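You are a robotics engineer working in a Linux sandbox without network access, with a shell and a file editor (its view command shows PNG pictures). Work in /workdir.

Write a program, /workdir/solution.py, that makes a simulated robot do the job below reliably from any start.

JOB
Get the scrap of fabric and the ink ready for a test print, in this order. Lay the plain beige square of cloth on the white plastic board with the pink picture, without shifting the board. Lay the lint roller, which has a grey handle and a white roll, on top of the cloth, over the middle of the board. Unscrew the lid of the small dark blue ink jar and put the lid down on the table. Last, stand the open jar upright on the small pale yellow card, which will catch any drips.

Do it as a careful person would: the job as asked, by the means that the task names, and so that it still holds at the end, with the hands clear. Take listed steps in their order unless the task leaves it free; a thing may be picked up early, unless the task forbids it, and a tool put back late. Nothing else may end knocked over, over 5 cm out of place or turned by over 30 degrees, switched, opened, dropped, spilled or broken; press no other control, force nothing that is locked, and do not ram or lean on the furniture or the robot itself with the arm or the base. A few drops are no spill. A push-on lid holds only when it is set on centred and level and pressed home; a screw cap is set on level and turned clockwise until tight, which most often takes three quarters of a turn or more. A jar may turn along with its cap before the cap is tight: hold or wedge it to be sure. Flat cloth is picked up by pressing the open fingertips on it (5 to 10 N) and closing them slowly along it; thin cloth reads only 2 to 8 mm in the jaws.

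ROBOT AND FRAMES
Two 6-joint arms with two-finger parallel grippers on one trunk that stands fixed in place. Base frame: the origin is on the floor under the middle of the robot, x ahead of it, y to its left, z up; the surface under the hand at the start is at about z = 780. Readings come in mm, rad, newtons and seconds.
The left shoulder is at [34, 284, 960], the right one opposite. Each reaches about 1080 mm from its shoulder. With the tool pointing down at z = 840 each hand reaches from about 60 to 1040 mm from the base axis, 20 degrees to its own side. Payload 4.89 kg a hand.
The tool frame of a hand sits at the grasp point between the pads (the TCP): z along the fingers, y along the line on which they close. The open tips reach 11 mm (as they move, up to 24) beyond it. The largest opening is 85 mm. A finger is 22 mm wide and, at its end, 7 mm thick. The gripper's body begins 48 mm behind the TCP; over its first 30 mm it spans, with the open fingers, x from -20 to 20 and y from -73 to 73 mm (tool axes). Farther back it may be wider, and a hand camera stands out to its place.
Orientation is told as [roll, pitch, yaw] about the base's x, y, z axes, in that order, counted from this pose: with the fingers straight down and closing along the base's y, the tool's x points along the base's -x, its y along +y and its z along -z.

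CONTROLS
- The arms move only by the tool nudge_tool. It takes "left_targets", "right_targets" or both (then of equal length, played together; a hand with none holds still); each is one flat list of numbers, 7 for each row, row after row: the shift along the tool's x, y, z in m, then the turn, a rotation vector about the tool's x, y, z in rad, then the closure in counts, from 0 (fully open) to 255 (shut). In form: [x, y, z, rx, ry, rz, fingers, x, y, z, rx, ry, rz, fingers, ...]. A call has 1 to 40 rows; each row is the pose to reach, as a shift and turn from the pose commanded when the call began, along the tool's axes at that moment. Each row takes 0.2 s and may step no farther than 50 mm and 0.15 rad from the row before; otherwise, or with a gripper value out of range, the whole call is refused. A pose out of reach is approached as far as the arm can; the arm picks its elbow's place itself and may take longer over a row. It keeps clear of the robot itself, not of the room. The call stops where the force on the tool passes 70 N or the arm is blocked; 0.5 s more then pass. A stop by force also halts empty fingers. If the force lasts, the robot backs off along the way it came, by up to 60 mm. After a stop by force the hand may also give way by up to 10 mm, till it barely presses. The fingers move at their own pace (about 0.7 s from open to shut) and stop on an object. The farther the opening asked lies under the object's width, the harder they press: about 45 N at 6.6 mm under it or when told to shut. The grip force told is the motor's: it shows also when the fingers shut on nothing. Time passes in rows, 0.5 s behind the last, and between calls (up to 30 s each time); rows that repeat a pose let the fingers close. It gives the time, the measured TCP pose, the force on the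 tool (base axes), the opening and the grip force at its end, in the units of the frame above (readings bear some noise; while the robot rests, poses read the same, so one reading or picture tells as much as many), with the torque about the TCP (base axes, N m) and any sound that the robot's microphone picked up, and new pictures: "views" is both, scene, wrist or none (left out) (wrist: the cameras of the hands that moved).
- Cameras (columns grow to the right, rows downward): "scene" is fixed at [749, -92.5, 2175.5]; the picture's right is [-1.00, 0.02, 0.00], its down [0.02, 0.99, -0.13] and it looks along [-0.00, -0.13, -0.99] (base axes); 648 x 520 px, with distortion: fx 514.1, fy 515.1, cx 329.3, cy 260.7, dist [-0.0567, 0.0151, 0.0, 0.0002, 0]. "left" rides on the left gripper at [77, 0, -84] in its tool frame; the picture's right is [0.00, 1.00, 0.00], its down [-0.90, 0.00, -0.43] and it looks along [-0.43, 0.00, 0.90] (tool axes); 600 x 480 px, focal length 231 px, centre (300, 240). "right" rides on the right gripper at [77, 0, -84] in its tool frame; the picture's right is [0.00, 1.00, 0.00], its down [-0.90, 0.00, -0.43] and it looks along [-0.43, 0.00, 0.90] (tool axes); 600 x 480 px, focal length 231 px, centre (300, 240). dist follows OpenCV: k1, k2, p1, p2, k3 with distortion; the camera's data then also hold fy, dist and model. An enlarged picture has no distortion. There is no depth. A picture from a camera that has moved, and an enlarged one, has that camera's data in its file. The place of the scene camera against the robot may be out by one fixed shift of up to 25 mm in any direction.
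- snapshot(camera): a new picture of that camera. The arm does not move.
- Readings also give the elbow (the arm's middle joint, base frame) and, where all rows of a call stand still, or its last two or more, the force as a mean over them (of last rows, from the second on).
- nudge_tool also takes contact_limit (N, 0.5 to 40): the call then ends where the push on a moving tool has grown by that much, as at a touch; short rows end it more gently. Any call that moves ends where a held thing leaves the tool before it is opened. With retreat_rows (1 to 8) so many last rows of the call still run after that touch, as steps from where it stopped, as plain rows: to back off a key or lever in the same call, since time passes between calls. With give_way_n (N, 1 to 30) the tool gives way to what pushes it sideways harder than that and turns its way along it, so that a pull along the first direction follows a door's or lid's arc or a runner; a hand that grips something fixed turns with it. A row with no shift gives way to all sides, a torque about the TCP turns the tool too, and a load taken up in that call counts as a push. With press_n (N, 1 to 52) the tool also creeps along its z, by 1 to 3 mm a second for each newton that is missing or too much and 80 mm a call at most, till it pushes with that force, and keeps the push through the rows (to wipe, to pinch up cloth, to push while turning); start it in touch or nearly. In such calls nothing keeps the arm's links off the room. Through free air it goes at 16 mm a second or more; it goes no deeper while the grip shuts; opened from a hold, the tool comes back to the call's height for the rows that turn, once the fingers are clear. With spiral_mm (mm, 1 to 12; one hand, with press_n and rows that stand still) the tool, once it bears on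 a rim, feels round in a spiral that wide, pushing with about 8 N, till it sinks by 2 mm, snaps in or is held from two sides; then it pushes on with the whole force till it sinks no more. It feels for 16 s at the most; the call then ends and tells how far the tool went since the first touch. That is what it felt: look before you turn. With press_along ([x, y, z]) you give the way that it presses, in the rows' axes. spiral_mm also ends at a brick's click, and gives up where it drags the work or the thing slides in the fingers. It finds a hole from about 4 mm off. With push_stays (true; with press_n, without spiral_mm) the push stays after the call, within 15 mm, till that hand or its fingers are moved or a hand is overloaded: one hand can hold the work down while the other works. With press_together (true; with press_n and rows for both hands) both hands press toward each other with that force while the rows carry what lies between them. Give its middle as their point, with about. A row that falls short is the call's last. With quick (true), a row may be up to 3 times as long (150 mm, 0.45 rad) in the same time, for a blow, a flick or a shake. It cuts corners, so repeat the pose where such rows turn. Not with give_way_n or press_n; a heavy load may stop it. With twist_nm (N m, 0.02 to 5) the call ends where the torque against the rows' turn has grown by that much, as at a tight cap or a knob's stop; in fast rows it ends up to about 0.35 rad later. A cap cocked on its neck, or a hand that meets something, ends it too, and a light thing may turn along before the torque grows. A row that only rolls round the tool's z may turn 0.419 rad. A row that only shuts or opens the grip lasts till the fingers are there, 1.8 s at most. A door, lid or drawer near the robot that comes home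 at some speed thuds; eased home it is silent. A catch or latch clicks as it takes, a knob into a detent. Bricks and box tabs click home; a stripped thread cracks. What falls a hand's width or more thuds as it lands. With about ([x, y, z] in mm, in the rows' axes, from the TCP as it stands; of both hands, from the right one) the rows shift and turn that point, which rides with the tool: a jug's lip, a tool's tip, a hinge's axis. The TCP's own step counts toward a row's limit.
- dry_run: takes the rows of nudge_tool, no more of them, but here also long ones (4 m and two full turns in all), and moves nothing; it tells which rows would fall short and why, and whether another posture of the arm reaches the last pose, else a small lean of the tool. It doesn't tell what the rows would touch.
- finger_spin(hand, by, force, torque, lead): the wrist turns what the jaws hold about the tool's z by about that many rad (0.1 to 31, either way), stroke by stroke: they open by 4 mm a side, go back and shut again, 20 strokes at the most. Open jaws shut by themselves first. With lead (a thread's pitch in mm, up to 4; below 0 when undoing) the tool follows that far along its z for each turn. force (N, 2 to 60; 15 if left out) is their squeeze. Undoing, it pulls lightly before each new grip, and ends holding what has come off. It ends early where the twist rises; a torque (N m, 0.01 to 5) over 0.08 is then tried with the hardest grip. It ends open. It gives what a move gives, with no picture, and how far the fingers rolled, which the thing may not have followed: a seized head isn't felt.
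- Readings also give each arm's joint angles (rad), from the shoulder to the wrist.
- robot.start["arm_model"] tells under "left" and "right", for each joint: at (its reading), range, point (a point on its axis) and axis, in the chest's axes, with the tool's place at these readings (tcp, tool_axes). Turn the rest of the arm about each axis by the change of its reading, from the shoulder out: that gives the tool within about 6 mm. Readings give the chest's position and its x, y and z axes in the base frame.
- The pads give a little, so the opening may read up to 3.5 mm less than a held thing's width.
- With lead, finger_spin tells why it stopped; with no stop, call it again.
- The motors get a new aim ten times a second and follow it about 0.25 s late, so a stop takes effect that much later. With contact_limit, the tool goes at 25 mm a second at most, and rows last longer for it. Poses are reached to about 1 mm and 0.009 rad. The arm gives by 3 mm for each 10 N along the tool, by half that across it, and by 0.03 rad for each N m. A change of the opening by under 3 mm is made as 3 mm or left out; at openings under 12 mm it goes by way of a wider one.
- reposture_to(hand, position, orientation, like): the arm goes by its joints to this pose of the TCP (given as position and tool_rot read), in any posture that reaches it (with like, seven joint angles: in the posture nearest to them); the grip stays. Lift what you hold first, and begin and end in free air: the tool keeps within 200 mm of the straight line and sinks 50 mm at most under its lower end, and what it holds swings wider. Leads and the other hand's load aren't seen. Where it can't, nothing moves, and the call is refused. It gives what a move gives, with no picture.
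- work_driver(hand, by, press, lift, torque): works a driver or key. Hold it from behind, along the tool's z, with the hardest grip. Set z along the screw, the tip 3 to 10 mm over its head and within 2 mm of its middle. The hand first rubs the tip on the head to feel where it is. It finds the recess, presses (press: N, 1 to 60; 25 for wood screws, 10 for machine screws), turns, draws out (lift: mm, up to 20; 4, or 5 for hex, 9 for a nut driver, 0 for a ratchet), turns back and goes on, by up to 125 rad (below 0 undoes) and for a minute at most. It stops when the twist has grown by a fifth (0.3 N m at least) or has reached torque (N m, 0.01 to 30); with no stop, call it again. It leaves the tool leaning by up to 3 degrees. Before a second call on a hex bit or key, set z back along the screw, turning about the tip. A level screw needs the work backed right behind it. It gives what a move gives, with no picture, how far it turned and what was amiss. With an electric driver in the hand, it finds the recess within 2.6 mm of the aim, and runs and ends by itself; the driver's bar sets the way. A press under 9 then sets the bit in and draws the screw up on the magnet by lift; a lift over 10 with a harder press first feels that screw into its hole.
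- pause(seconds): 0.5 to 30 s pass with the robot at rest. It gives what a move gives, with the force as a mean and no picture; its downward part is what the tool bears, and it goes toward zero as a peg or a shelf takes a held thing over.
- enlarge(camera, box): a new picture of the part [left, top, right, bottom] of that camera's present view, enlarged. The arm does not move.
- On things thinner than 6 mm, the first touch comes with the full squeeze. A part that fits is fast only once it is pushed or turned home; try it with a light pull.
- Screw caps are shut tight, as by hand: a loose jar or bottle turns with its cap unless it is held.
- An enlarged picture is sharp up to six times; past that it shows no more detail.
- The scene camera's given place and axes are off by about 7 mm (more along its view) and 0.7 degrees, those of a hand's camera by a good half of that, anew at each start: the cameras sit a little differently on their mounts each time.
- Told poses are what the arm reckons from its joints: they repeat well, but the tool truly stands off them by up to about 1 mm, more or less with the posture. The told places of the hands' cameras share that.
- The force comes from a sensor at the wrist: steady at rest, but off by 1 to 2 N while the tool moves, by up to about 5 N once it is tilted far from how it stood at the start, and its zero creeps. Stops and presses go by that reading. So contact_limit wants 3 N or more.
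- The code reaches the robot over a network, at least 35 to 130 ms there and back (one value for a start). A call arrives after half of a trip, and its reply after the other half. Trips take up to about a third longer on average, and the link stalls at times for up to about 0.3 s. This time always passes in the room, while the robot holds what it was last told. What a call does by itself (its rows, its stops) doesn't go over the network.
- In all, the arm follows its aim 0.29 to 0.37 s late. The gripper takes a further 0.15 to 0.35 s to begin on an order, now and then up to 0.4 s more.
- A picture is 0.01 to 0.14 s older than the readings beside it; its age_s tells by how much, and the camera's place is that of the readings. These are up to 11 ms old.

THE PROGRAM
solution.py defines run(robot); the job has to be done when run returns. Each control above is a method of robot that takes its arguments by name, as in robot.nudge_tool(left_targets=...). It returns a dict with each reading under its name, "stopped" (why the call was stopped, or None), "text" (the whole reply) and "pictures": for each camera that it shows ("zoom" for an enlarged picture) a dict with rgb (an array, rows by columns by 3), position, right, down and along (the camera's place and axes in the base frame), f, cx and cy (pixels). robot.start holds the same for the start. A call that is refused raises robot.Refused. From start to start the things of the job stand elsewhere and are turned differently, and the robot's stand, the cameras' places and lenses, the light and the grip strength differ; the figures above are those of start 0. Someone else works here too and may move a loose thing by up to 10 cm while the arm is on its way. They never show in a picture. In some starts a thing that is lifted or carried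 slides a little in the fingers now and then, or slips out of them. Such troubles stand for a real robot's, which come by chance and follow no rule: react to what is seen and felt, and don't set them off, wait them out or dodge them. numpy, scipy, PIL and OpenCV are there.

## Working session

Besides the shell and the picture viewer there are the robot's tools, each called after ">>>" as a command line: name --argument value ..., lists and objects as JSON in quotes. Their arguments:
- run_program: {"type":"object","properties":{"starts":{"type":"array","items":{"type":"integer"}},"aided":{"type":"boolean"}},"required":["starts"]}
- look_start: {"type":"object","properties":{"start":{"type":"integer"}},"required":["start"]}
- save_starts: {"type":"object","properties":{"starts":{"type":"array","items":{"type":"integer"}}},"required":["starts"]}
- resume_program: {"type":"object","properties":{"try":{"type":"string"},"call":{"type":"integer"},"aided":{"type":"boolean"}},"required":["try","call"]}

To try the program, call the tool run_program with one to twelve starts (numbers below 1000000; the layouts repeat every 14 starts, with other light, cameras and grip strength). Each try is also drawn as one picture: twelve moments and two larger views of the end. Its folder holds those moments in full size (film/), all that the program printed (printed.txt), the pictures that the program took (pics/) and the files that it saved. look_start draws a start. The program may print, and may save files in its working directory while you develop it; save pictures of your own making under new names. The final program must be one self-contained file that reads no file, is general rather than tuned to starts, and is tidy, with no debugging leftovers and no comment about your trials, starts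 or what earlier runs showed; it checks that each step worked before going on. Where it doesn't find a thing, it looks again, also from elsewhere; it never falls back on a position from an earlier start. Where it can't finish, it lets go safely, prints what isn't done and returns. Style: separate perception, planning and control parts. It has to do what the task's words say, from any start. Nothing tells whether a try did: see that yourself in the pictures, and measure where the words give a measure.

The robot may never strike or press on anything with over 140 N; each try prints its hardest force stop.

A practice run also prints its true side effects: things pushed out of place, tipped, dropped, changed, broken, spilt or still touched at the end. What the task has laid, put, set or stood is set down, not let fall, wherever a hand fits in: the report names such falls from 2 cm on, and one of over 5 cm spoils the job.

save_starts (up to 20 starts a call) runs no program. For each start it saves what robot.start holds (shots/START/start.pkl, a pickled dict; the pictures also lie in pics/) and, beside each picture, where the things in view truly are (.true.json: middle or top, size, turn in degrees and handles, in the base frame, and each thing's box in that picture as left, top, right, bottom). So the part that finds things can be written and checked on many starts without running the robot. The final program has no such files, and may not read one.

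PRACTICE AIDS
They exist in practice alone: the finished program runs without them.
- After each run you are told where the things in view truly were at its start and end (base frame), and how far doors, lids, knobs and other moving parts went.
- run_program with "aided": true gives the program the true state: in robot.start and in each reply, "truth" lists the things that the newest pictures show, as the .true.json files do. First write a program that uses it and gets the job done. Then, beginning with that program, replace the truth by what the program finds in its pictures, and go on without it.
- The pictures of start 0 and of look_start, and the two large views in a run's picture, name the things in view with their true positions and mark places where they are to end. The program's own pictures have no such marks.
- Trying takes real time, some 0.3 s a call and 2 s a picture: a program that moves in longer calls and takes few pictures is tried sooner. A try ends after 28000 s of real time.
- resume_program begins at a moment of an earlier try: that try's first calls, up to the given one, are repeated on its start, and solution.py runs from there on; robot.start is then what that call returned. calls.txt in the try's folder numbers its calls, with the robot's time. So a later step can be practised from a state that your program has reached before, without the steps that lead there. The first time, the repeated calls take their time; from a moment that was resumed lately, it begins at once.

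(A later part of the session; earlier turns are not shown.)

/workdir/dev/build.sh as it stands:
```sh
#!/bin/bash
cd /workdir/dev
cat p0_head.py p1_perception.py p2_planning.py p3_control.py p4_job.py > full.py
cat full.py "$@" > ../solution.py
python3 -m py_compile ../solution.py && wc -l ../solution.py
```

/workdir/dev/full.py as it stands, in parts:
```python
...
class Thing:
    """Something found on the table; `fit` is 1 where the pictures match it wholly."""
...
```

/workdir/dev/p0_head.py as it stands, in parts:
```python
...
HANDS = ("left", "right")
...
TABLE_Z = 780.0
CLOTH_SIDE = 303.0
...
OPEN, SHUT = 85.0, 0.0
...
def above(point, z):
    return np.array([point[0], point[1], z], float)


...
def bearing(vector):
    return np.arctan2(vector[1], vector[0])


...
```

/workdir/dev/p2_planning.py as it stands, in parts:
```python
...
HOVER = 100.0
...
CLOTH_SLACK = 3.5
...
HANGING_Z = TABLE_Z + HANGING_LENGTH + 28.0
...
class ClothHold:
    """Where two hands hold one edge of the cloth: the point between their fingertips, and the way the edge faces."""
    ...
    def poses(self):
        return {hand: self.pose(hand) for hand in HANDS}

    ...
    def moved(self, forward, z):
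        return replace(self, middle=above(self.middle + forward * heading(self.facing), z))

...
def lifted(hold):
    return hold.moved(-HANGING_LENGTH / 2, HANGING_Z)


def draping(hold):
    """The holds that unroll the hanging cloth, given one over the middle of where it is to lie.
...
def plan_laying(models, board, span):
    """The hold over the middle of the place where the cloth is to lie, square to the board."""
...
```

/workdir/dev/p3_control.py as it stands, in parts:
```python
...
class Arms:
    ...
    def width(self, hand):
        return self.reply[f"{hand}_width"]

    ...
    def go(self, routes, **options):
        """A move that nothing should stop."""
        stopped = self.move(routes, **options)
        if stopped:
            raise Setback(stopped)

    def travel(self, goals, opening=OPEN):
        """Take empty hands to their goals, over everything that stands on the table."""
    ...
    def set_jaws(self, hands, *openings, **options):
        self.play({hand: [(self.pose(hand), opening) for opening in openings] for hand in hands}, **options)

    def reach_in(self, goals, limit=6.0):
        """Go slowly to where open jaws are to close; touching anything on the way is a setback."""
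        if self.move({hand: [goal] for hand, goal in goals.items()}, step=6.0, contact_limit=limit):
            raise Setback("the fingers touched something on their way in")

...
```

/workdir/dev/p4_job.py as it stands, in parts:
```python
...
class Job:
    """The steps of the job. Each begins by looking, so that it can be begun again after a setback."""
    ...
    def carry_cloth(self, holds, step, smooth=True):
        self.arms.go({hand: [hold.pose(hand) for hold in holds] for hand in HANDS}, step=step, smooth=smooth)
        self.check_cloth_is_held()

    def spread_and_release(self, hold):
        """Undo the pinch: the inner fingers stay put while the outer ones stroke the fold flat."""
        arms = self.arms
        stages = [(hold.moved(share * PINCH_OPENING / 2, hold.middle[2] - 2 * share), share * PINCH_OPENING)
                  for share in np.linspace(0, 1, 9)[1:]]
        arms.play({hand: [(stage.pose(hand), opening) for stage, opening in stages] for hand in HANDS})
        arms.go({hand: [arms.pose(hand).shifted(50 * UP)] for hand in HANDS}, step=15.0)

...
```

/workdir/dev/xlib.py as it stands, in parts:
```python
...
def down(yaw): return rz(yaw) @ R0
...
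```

View /workdir/tmp/m.png

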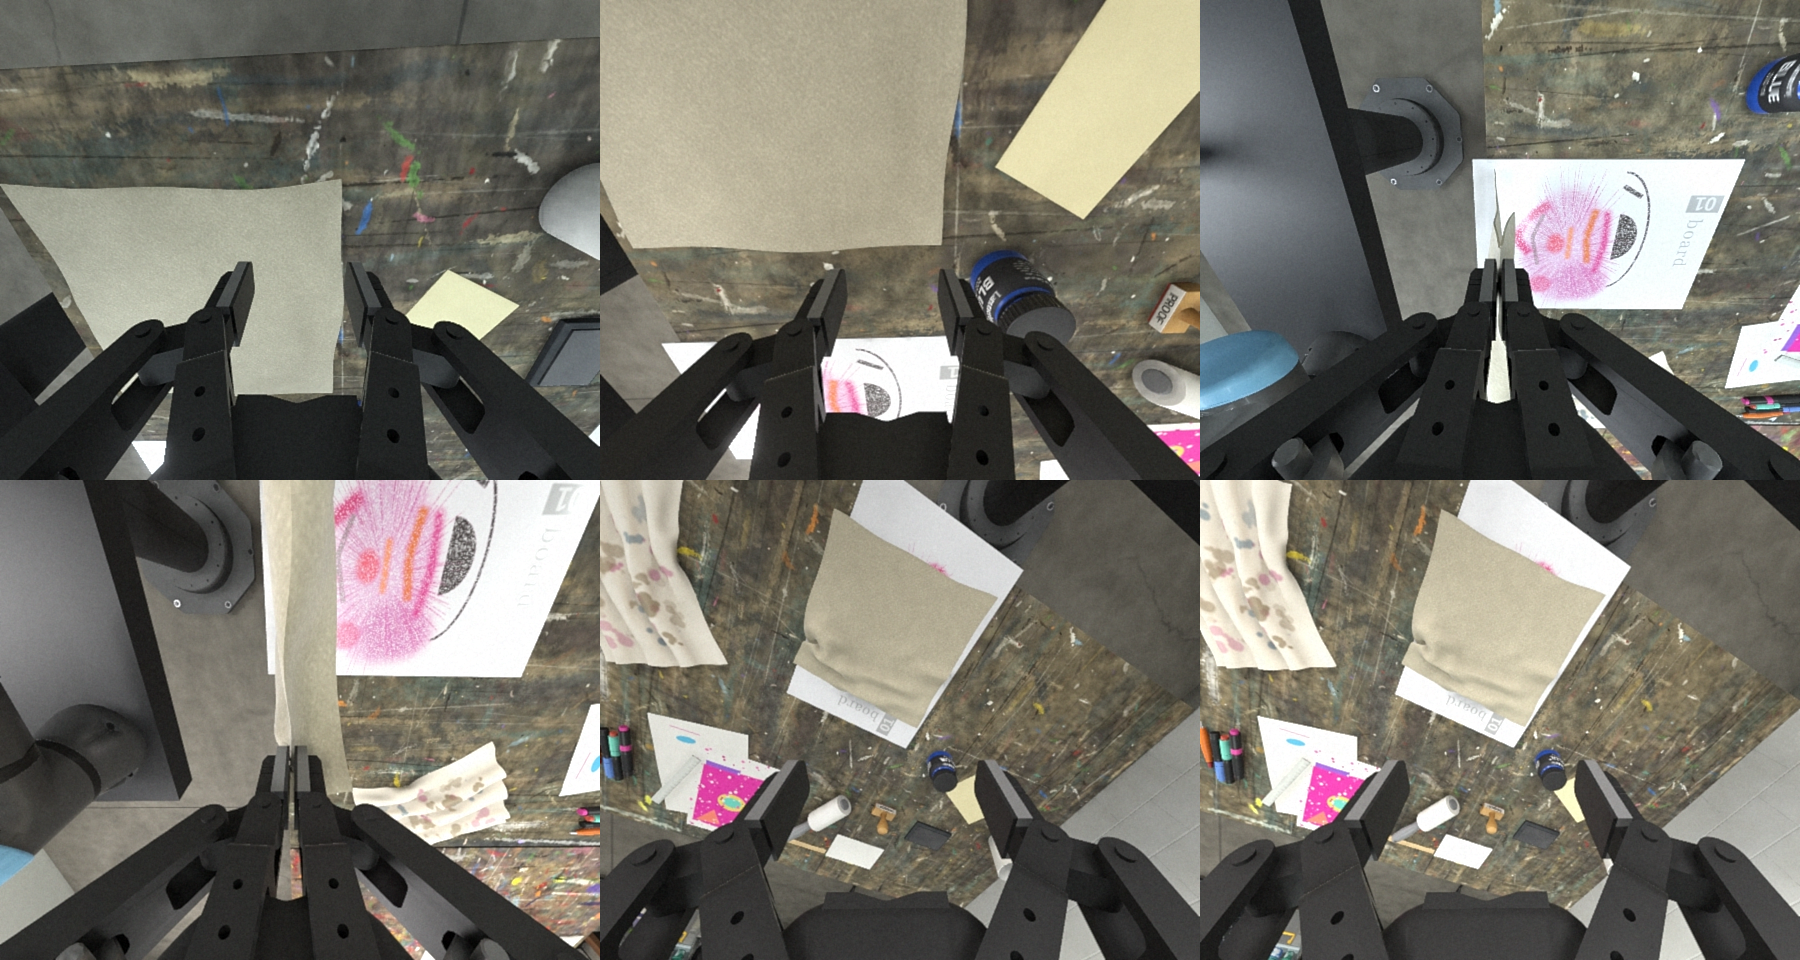

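View /workdir/tmp/m2.png

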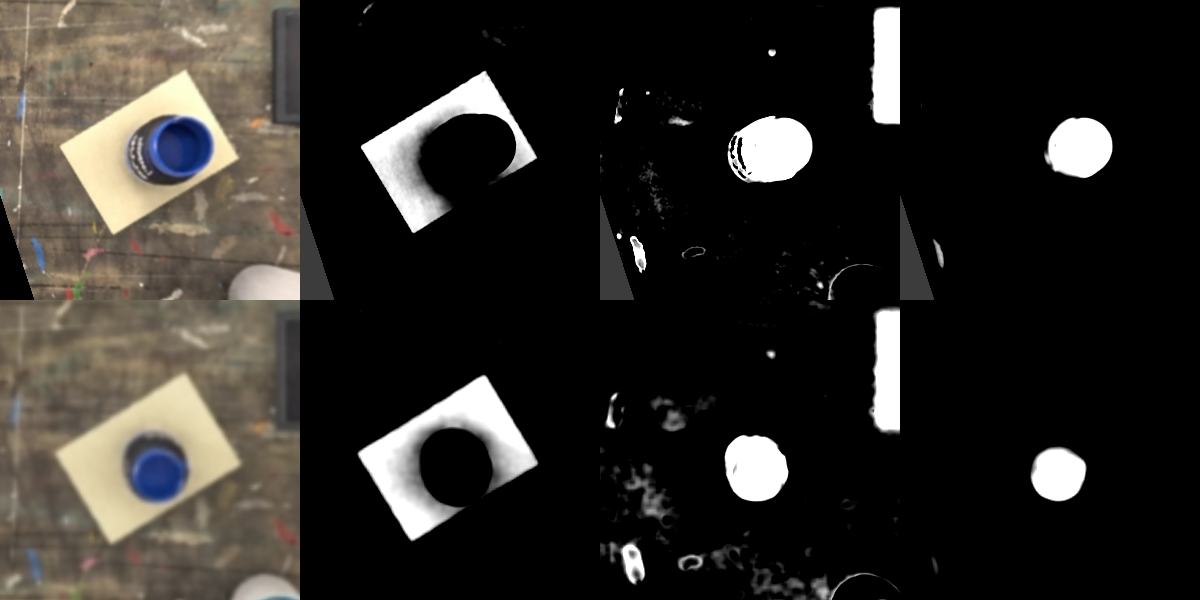

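```bash
cd /workdir/runs && ls -l --time-style=full-iso 011_start3/*.* 011_start0/*.* 011_start0/pics/002_scene.png 011_start3/pics/002_scene.png | awk '{print $7,$9}'; cat ../dev/e1.py ../dev/e2.py; cat 002_start0/printed.txt 003_start0/printed.txt | cut -c1-220
```

```text
00:00:00.000000000 011_start0/calls.txt
00:00:00.000000000 011_start0/film.png
08:19:44.505097231 011_start0/log.txt
08:19:45.893097171 011_start0/pics.pkl
00:00:00.000000000 011_start0/pics/002_scene.png
08:19:44.505097231 011_start0/printed.txt
08:08:29.685059782 011_start0/solution.py
00:00:00.000000000 011_start3/calls.txt
00:00:00.000000000 011_start3/film.png
08:14:33.733110507 011_start3/log.txt
08:14:34.217110486 011_start3/pics.pkl
00:00:00.000000000 011_start3/pics/002_scene.png
08:14:33.733110507 011_start3/printed.txt
08:08:28.843017064 011_start3/solution.py
def run(robot):
    x = X(robot)
    print(type(robot.start['truth']), str(robot.start['truth'])[:300])
    c = np.array(x.truth['calico square']['corners']); b = x.truth['plastic board']
    far = c[np.argsort(-c[:, 0])[:2]]; far = far[np.argsort(far[:, 1])]
    u = far[1] - far[0]; u /= np.linalg.norm(u); n = np.array([u[1], -u[0], 0])
    P = {'right': far[0] + 30 * u - 40 * n, 'left': far[1] - 30 * u - 40 * n}
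    a = np.arctan2(n[1], n[0])
    Q = {'right': down(a - np.pi / 2), 'left': down(a + np.pi / 2)}
    t0 = time.time()
    x.go(**{h: ([*P[h][:2], 900], Q[h], 50) for h in P}, views='both'); x.show('above'); print(x.last['text'])
    x.go(**{h: ([*P[h][:2], 815], Q[h], 50) for h in P}); x.show('near')
    for h in P:
        x.go(**{h: ([*P[h][:2], 790], Q[h], 50)}, step=3, contact_limit=4); x.show('touch'); print(x.last['text'][:200])
    x.jaws(n=3, left=50, right=50, press_n=7); x.show('press')
    x.jaws(n=15, left=0, right=0, press_n=7, views='both'); x.show('pinch'); print(x.last['text'][:300])
    x.go(**{h: (x.pose(h)[0] + [0, 0, 40], None, 0) for h in P}, step=10, views='both'); x.show('lift')
    print(x.truth['calico square'])
    print(time.time() - t0)
def run(robot):
    x = X(robot); H = ('left', 'right')
    x.w = {h: 0 for h in H}
    x.snap('scene')
    def cl(tag):
        t = x.truth['calico square']; print(tag, t['centre'], t['own_corners'], t['top_z'], t['lies_open'], x.truth['plastic board']['centre'], x.truth['plastic board']['yaw'])
    cl('start')
    mid = (x.pose('left')[0] + x.pose('right')[0]) / 2; d = x.pose('left')[0] - x.pose('right')[0]
    span = np.linalg.norm(d[:2]); a0 = np.arctan2(d[1], d[0]) - np.pi / 2
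    def tracks(path):
        tr = {'left': [], 'right': []}
        for m, a, w in path:
            u = np.array([-np.sin(a), np.cos(a), 0])
            tr['left'].append((m + u * span / 2, down(a + np.pi / 2), w)); tr['right'].append((m - u * span / 2, down(a - np.pi / 2), w))
        return tr
    def seg(m0, a0, m1, a1, n, w=0):
        return [(m0 + (m1 - m0) * s, a0 + (a1 - a0) * s, w) for s in (1 - np.cos(np.pi * np.arange(1, n + 1) / n)) / 2]
    n0 = np.array([np.cos(a0), np.sin(a0), 0])
    m1 = mid - 120 * n0; m1[2] = 1070
    x.play(tracks(seg(mid, a0, m1, a0, 14)), views='scene'); x.show('up'); cl('up')
    a1 = np.radians(13); n1 = np.array([np.cos(a1), np.sin(a1), 0]); B = np.array([565, -284, 782.])
    m2 = B - n1 * 150; m2[2] = 1070
    x.play(tracks(seg(m1, a0, m2, a1, 24)), views='both'); x.show('over'); cl('over')
    path = []
    for k in range(1, 21):
        s = k / 20
        m = B - n1 * 150 + n1 * 240 * s; m[2] = 1070 - (1070 - 812) * s
        path.append((m, a1, 0))
    x.play(tracks(path[:7]), views='scene'); x.show('lay1'); cl('lay1')
    x.play(tracks(path[7:14]), views='scene'); x.show('lay2'); cl('lay2')
    x.play(tracks(path[14:]), views='both'); x.show('lay3'); cl('lay3')
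    x.jaws(n=4, left=60, right=60, views='both'); x.show('open'); cl('open')
    x.go(**{h: (x.pose(h)[0] + [0, 0, 150], None, 85) for h in H}, step=20, views='both'); cl('away')
<class 'list'> [{'name': 'calico square', 'centre': [551.0, 159.0, 781.0], 'corners': [[697.0, 6.0, 781.0], [699.0, 309.0, 781.0], [396.0, 318.0, 781.0], [394.0, 15.0, 781.0]], 'top_z': 782.0, 'own_corners': [[396.0, 318
[above] t=3.6 stop=None
    left [658.6, 279.3, 899.9] [0.004, -0.004, 1.564] F [-0.1, 0.0, 0.8] T [0.0, -0.03, 0.01] w 50.5 g 0.0
    right [656.8, 36.2, 900.2] [0.002, -0.004, -1.574] F [0.4, -0.2, -0.2] T [0.0, 0.05, -0.02] w 50.5 g 0.0
clock: 3.6
left_position: [658.6, 279.3, 899.9]
left_tool_rot: [0.004, -0.004, 1.564]
left_ft_force: [-0.1, 0.0, 0.8]
left_torque: [0.0, -0.03, 0.01]
left_width: 50.5
left_gripper_force: 0.0
left_joint angles: [0.012, 0.408, 0.0, 1.721, 2.126, 1.574, 1.576]
left_elbow: [228.9, 411.0, 1350.1]
right_position: [656.8, 36.2, 900.2]
right_tool_rot: [0.002, -0.004, -1.574]
right_ft_force: [0.4, -0.2, -0.2]
right_torque: [0.0, 0.05, -0.02]
right_width: 50.5
right_gripper_force: 0.0
right_joint angles: [0.475, 0.702, 0.0, 1.241, 1.943, 1.574, 2.049]
right_elbow: [301.2, -288.9, 1285.1]
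left joints allow a turn about the tool's z of: [4.538, -1.396]
right joints allow a turn about the tool's z of: [0.873, -5.061]
chest position: [0.1, 0.1, 960.0]
chest axes: [[1.0, 0.0001, -0.0001], [-0.0001, 1.0, 0.0], [0.0001, 0.0, 1.0]]
[near] t=5.0 stop=None
    left [659.8, 278.8, 815.2] [-0.007, 0.005, 1.562] F [0.2, -0.4, 0.5] T [0.06, 0.03, 0.0] w 50.5 g 0.1
    right [657.6, 36.4, 815.2] [0.0, 0.005, -1.584] F [0.5, -0.2, 0.3] T [0.02, 0.06, 0.01] w 50.5 g 0.0
[touch] t=7.0 stop=stopped in row 7 (right hand): the force on the tool changed by as much as was asked; the commanded pose now lies on the row's line, as far along as the tool got
    left [659.6, 278.8, 815.2] [-0.007, 0.005, 1.562] F [0.1, -0.4, 0.2] T [0.04, 0.02, 0.0] w 50.5 g 0.2
    right [657.2, 36.8, 803.2] [0.0, 0.005, -1.574] F [-0.3, 0.1, 1.2] T [-0.06, -0.01, 0.0] w 50.5 g 0.7
clock: 7.0
left_position: [659.6, 278.8, 815.2]
left_tool_rot: [-0.007, 0.005, 1.562]
left_ft_force: [0.1, -0.4, 0.2]
left_torque: [0.04, 0.02, 0.0]
left_width: 50.5
left_gripper_force: 0.2
left_joint
[touch] t=9.1 stop=stopped in row 7 (left hand): the force on the tool changed by as much as was asked; the commanded pose now lies on the row's line, as far along as the tool got
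    left [659.7, 278.7, 802.1] [-0.005, 0.006, 1.562] F [0.1, 0.1, 1.9] T [-0.01, 0.05, 0.01] w 50.5 g 0.3
    right [657.2, 36.8, 803.4] [0.0, 0.005, -1.574] F [-0.2, 0.5, 0.4] T [-0.1, -0.02, 0.0] w 50.5 g 0.1
clock: 9.1
left_position: [659.7, 278.7, 802.1]
left_tool_rot: [-0.005, 0.006, 1.562]
left_ft_force: [0.1, 0.1, 1.9]
left_torque: [-0.01, 0.05, 0.01]
left_width: 50.5
left_gripper_force: 0.3
left_join
[press] t=10.5 stop=None
    left [659.2, 278.7, 801.8] [-0.007, 0.003, 1.562] F [0.4, -0.2, 6.7] T [0.07, 0.04, 0.0] w 50.8 g 1.3
    right [657.4, 36.9, 802.7] [0.0, 0.005, -1.574] F [-1.6, -0.9, 7.9] T [-0.13, 0.04, 0.0] w 50.8 g 1.3
[pinch] t=19.9 stop=None
    left [659.6, 278.7, 804.7] [-0.005, -0.002, 1.565] F [-0.6, 0.1, 6.8] T [0.0, 0.09, 0.01] w 2.3 g 44.8
    right [657.6, 37.2, 805.9] [0.002, 0.005, -1.576] F [-1.6, -0.9, 8.0] T [-0.11, 0.02, 0.0] w 2.6 g 5.2
clock: 19.9
left_position: [659.6, 278.7, 804.7]
left_tool_rot: [-0.005, -0.002, 1.565]
left_ft_force: [-0.6, 0.1, 6.8]
left_mean force: [-0.71, -0.12, 7.29]
left_torque: [0.0, 0.09, 0.01]
left_width: 2.3
left_gripper_force: 44.8
left_joint angles: [0.012, 0.55, 0.0, 1.803, 2.358, 1.573, 1.578]
left
[lift] t=21.5 stop=None
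    left [659.4, 279.0, 841.7] [-0.003, -0.002, 1.565] F [0.1, -0.2, -0.3] T [-0.06, 0.06, 0.0] w 2.3 g 44.9
    right [657.6, 36.8, 842.5] [0.002, 0.005, -1.576] F [-0.3, 1.4, -0.6] T [-0.13, -0.04, -0.01] w 2.6 g 5.3
{'name': 'calico square', 'centre': [567.0, 159.0, 792.0], 'corners': [[670.0, 8.0, 803.0], [670.0, 308.0, 801.0], [421.0, 317.0, 781.0], [420.0, 15.0, 781.0]], 'top_z': 836.0, 'own_corners': [[421.0, 317.0, 781.0], [420
66.29350924491882
start [568.0, 159.0, 792.0] [[421.0, 317.0, 781.0], [420.0, 15.0, 781.0], [670.0, 8.0, 803.0], [670.0, 308.0, 801.0]] 836.0 0.87 [565.0, -284.0, 781.0] -77.0
[up] t=25.3 stop=None
    left [539.4, 280.9, 1070.1] [0.004, 0.009, 1.564] F [0.0, -1.2, -0.4] T [-0.07, 0.02, -0.01] w 2.3 g 44.5
    right [537.7, 37.4, 1070.0] [-0.005, 0.0, -1.575] F [0.5, 1.8, -0.4] T [-0.06, 0.06, -0.01] w 2.6 g 4.7
up [536.0, 160.0, 947.0] [[522.0, 318.0, 799.0], [533.0, 16.0, 799.0], [549.0, 9.0, 1030.0], [549.0, 310.0, 1029.0]] 1064.0 0.11 [565.0, -284.0, 781.0] -77.0
[over] t=30.9 stop=None
    left [390.7, -199.4, 1066.9] [-0.006, -0.007, 1.793] F [0.4, -0.4, -0.2] T [-0.09, 0.04, -0.04] w 2.3 g 44.7
    right [446.2, -436.4, 1069.5] [-0.002, 0.002, -1.349] F [-0.3, 1.3, -0.1] T [-0.08, -0.01, 0.0] w 2.6 g 5.1
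over [419.0, -318.0, 946.0] [[385.0, -164.0, 796.0], [455.0, -458.0, 798.0], [460.0, -463.0, 1027.0], [393.0, -169.0, 1026.0]] 1063.0 0.08 [565.0, -284.0, 781.0] -77.0
[lay1] t=33.1 stop=None
    left [473.7, -180.0, 979.1] [-0.003, 0.003, 1.8] F [-0.2, -0.4, 0.5] T [0.0, -0.05, -0.04] w 2.3 g 45.1
    right [528.6, -416.2, 980.4] [0.005, 0.0, -1.34] F [-0.2, 0.7, 0.3] T [-0.08, -0.04, 0.0] w 2.6 g 4.8
lay1 [492.0, -300.0, 866.0] [[390.0, -161.0, 781.0], [454.0, -456.0, 782.0], [540.0, -443.0, 937.0], [476.0, -150.0, 939.0]] 974.0 0.31 [565.0, -284.0, 781.0] -77.0
[lay2] t=35.3 stop=None
    left [555.1, -162.2, 889.7] [0.005, 0.002, 1.797] F [-0.3, -0.2, 0.2] T [-0.05, -0.06, -0.03] w 2.3 g 44.8
    right [609.5, -398.9, 889.2] [-0.002, 0.001, -1.34] F [0.3, 0.3, -0.2] T [0.02, 0.05, 0.01] w 2.6 g 4.8
lay2 [542.0, -288.0, 811.0] [[390.0, -161.0, 781.0], [455.0, -455.0, 782.0], [622.0, -425.0, 846.0], [558.0, -132.0, 849.0]] 884.0 0.6 [565.0, -284.0, 781.0] -77.0
[lay3] t=37.3 stop=None
    left [624.9, -144.9, 812.8] [0.006, 0.005, 1.8] F [-0.1, -1.3, 3.2] T [-0.12, -0.06, 0.0] w 2.3 g 45.2
    right [680.1, -381.7, 812.4] [-0.002, 0.003, -1.349] F [-0.3, 1.6, 0.9] T [-0.02, 0.03, 0.02] w 2.6 g 5.0
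lay3 [564.0, -283.0, 785.0] [[390.0, -161.0, 781.0], [455.0, -456.0, 783.0], [704.0, -402.0, 783.0], [645.0, -133.0, 783.0]] 810.0 0.85 [565.0, -284.0, 781.0] -77.0
[open] t=41.2 stop=None
    left [625.3, -145.0, 811.8] [0.004, -0.004, 1.799] F [0.0, -0.3, 0.7] T [0.04, -0.01, 0.02] w 60.4 g 0.0
    right [680.0, -381.9, 812.3] [-0.003, -0.005, -1.349] F [0.1, -0.2, 0.5] T [0.02, 0.02, 0.02] w 60.1 g 0.1
open [563.0, -284.0, 785.0] [[388.0, -161.0, 781.0], [453.0, -456.0, 782.0], [722.0, -391.0, 782.0], [641.0, -144.0, 789.0]] 810.0 0.86 [565.0, -284.0, 781.0] -77.0
away [565.0, -283.0, 784.0] [[388.0, -161.0, 781.0], [453.0, -456.0, 782.0], [722.0, -391.0, 782.0], [647.0, -145.0, 782.0]] 809.0 0.89 [565.0, -284.0, 781.0] -77.0
```

```bash
cd /workdir/dev && cat > x1.py <<'EOF'


import os
def run(robot):
    global PINCH_INSET, PINCH_OPENING, HANGING_LENGTH, HANGING_Z
    k = int(os.getcwd().split('start')[-1]) if 'start' in os.getcwd() else 0
    print(os.getcwd())
    PINCH_INSET, PINCH_OPENING = [(30,50),(36,50),(42,50),(48,50),(54,50),(60,50),(15,50),(20,30),(30,30),(25,40),(35,40),(45,30)][(k // 14) % 12]
    HANGING_LENGTH = CLOTH_SIDE - PINCH_INSET - PINCH_OPENING / 2; HANGING_Z = TABLE_Z + HANGING_LENGTH + 28
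    T = {t['name']: t for t in robot.start['truth']}
    job = Job(robot); arms = job.arms
    def cl(tag):
        for t in robot.snapshot(camera='scene')['truth']: T[t['name']] = t
        t = T['calico square']; print(tag, PINCH_INSET, PINCH_OPENING, np.array(t['own_corners']).astype(int).tolist(), t['top_z'], t['lies_open'], [(arms.width(h), arms.reply[h+'_gripper_force'], arms.reply[h+'_position'][2], arms.reply[h+'_ft_force'][2]) for h in HANDS], arms.reply['clock'])
    c = np.array(T['calico square']['corners']); far = c[np.argsort(-c[:, 0])[:2]]; far = far[np.argsort(far[:, 1])]
    facing = bearing(far[1] - far[0]) - np.pi / 2
    hold = ClothHold(far.mean(0), facing).moved(-PINCH_INSET, TABLE_Z)
    arms.travel(hold.moved(0, TABLE_Z + HOVER).poses(), PINCH_OPENING)
    arms.go({hand: [pose] for hand, pose in hold.moved(0, TABLE_Z + 30).poses().items()})
    arms.reach_in(hold.moved(0, TABLE_Z + 6).poses())
    arms.set_jaws(HANDS, *[PINCH_OPENING] * 5, press_n=7.0)
    arms.set_jaws(HANDS, *np.linspace(PINCH_OPENING, 14.0, 8)[1:], SHUT, press_n=7.0)
    cl('pinch')
    hold = replace(hold, span=hold.span - CLOTH_SLACK)
    job.check_cloth_is_held = lambda: None
    job.carry_cloth([hold.moved(-5, TABLE_Z + 30)], 10.0, smooth=False)
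    job.carry_cloth([lifted(hold)], 32.0); cl('hang')
    b = T['plastic board']
    target = plan_laying(job.models, Thing(above(b['centre'], 0), np.radians(b['yaw'] + 90)), hold.span)
    hanging, ahead, *down = draping(target)
    job.carry_cloth([hanging], 32.0)
    job.carry_cloth([ahead], 18.0, smooth=False); cl('ahead')
    job.carry_cloth(down, 4.0, smooth=False); cl('down')
    job.spread_and_release(down[-1]); cl('free')
EOF
./build.sh x1.py; python3 -c "print([3+14*k for k in range(12)])"
```

```text
1170 ../solution.py
[3, 17, 31, 45, 59, 73, 87, 101, 115, 129, 143, 157]
```

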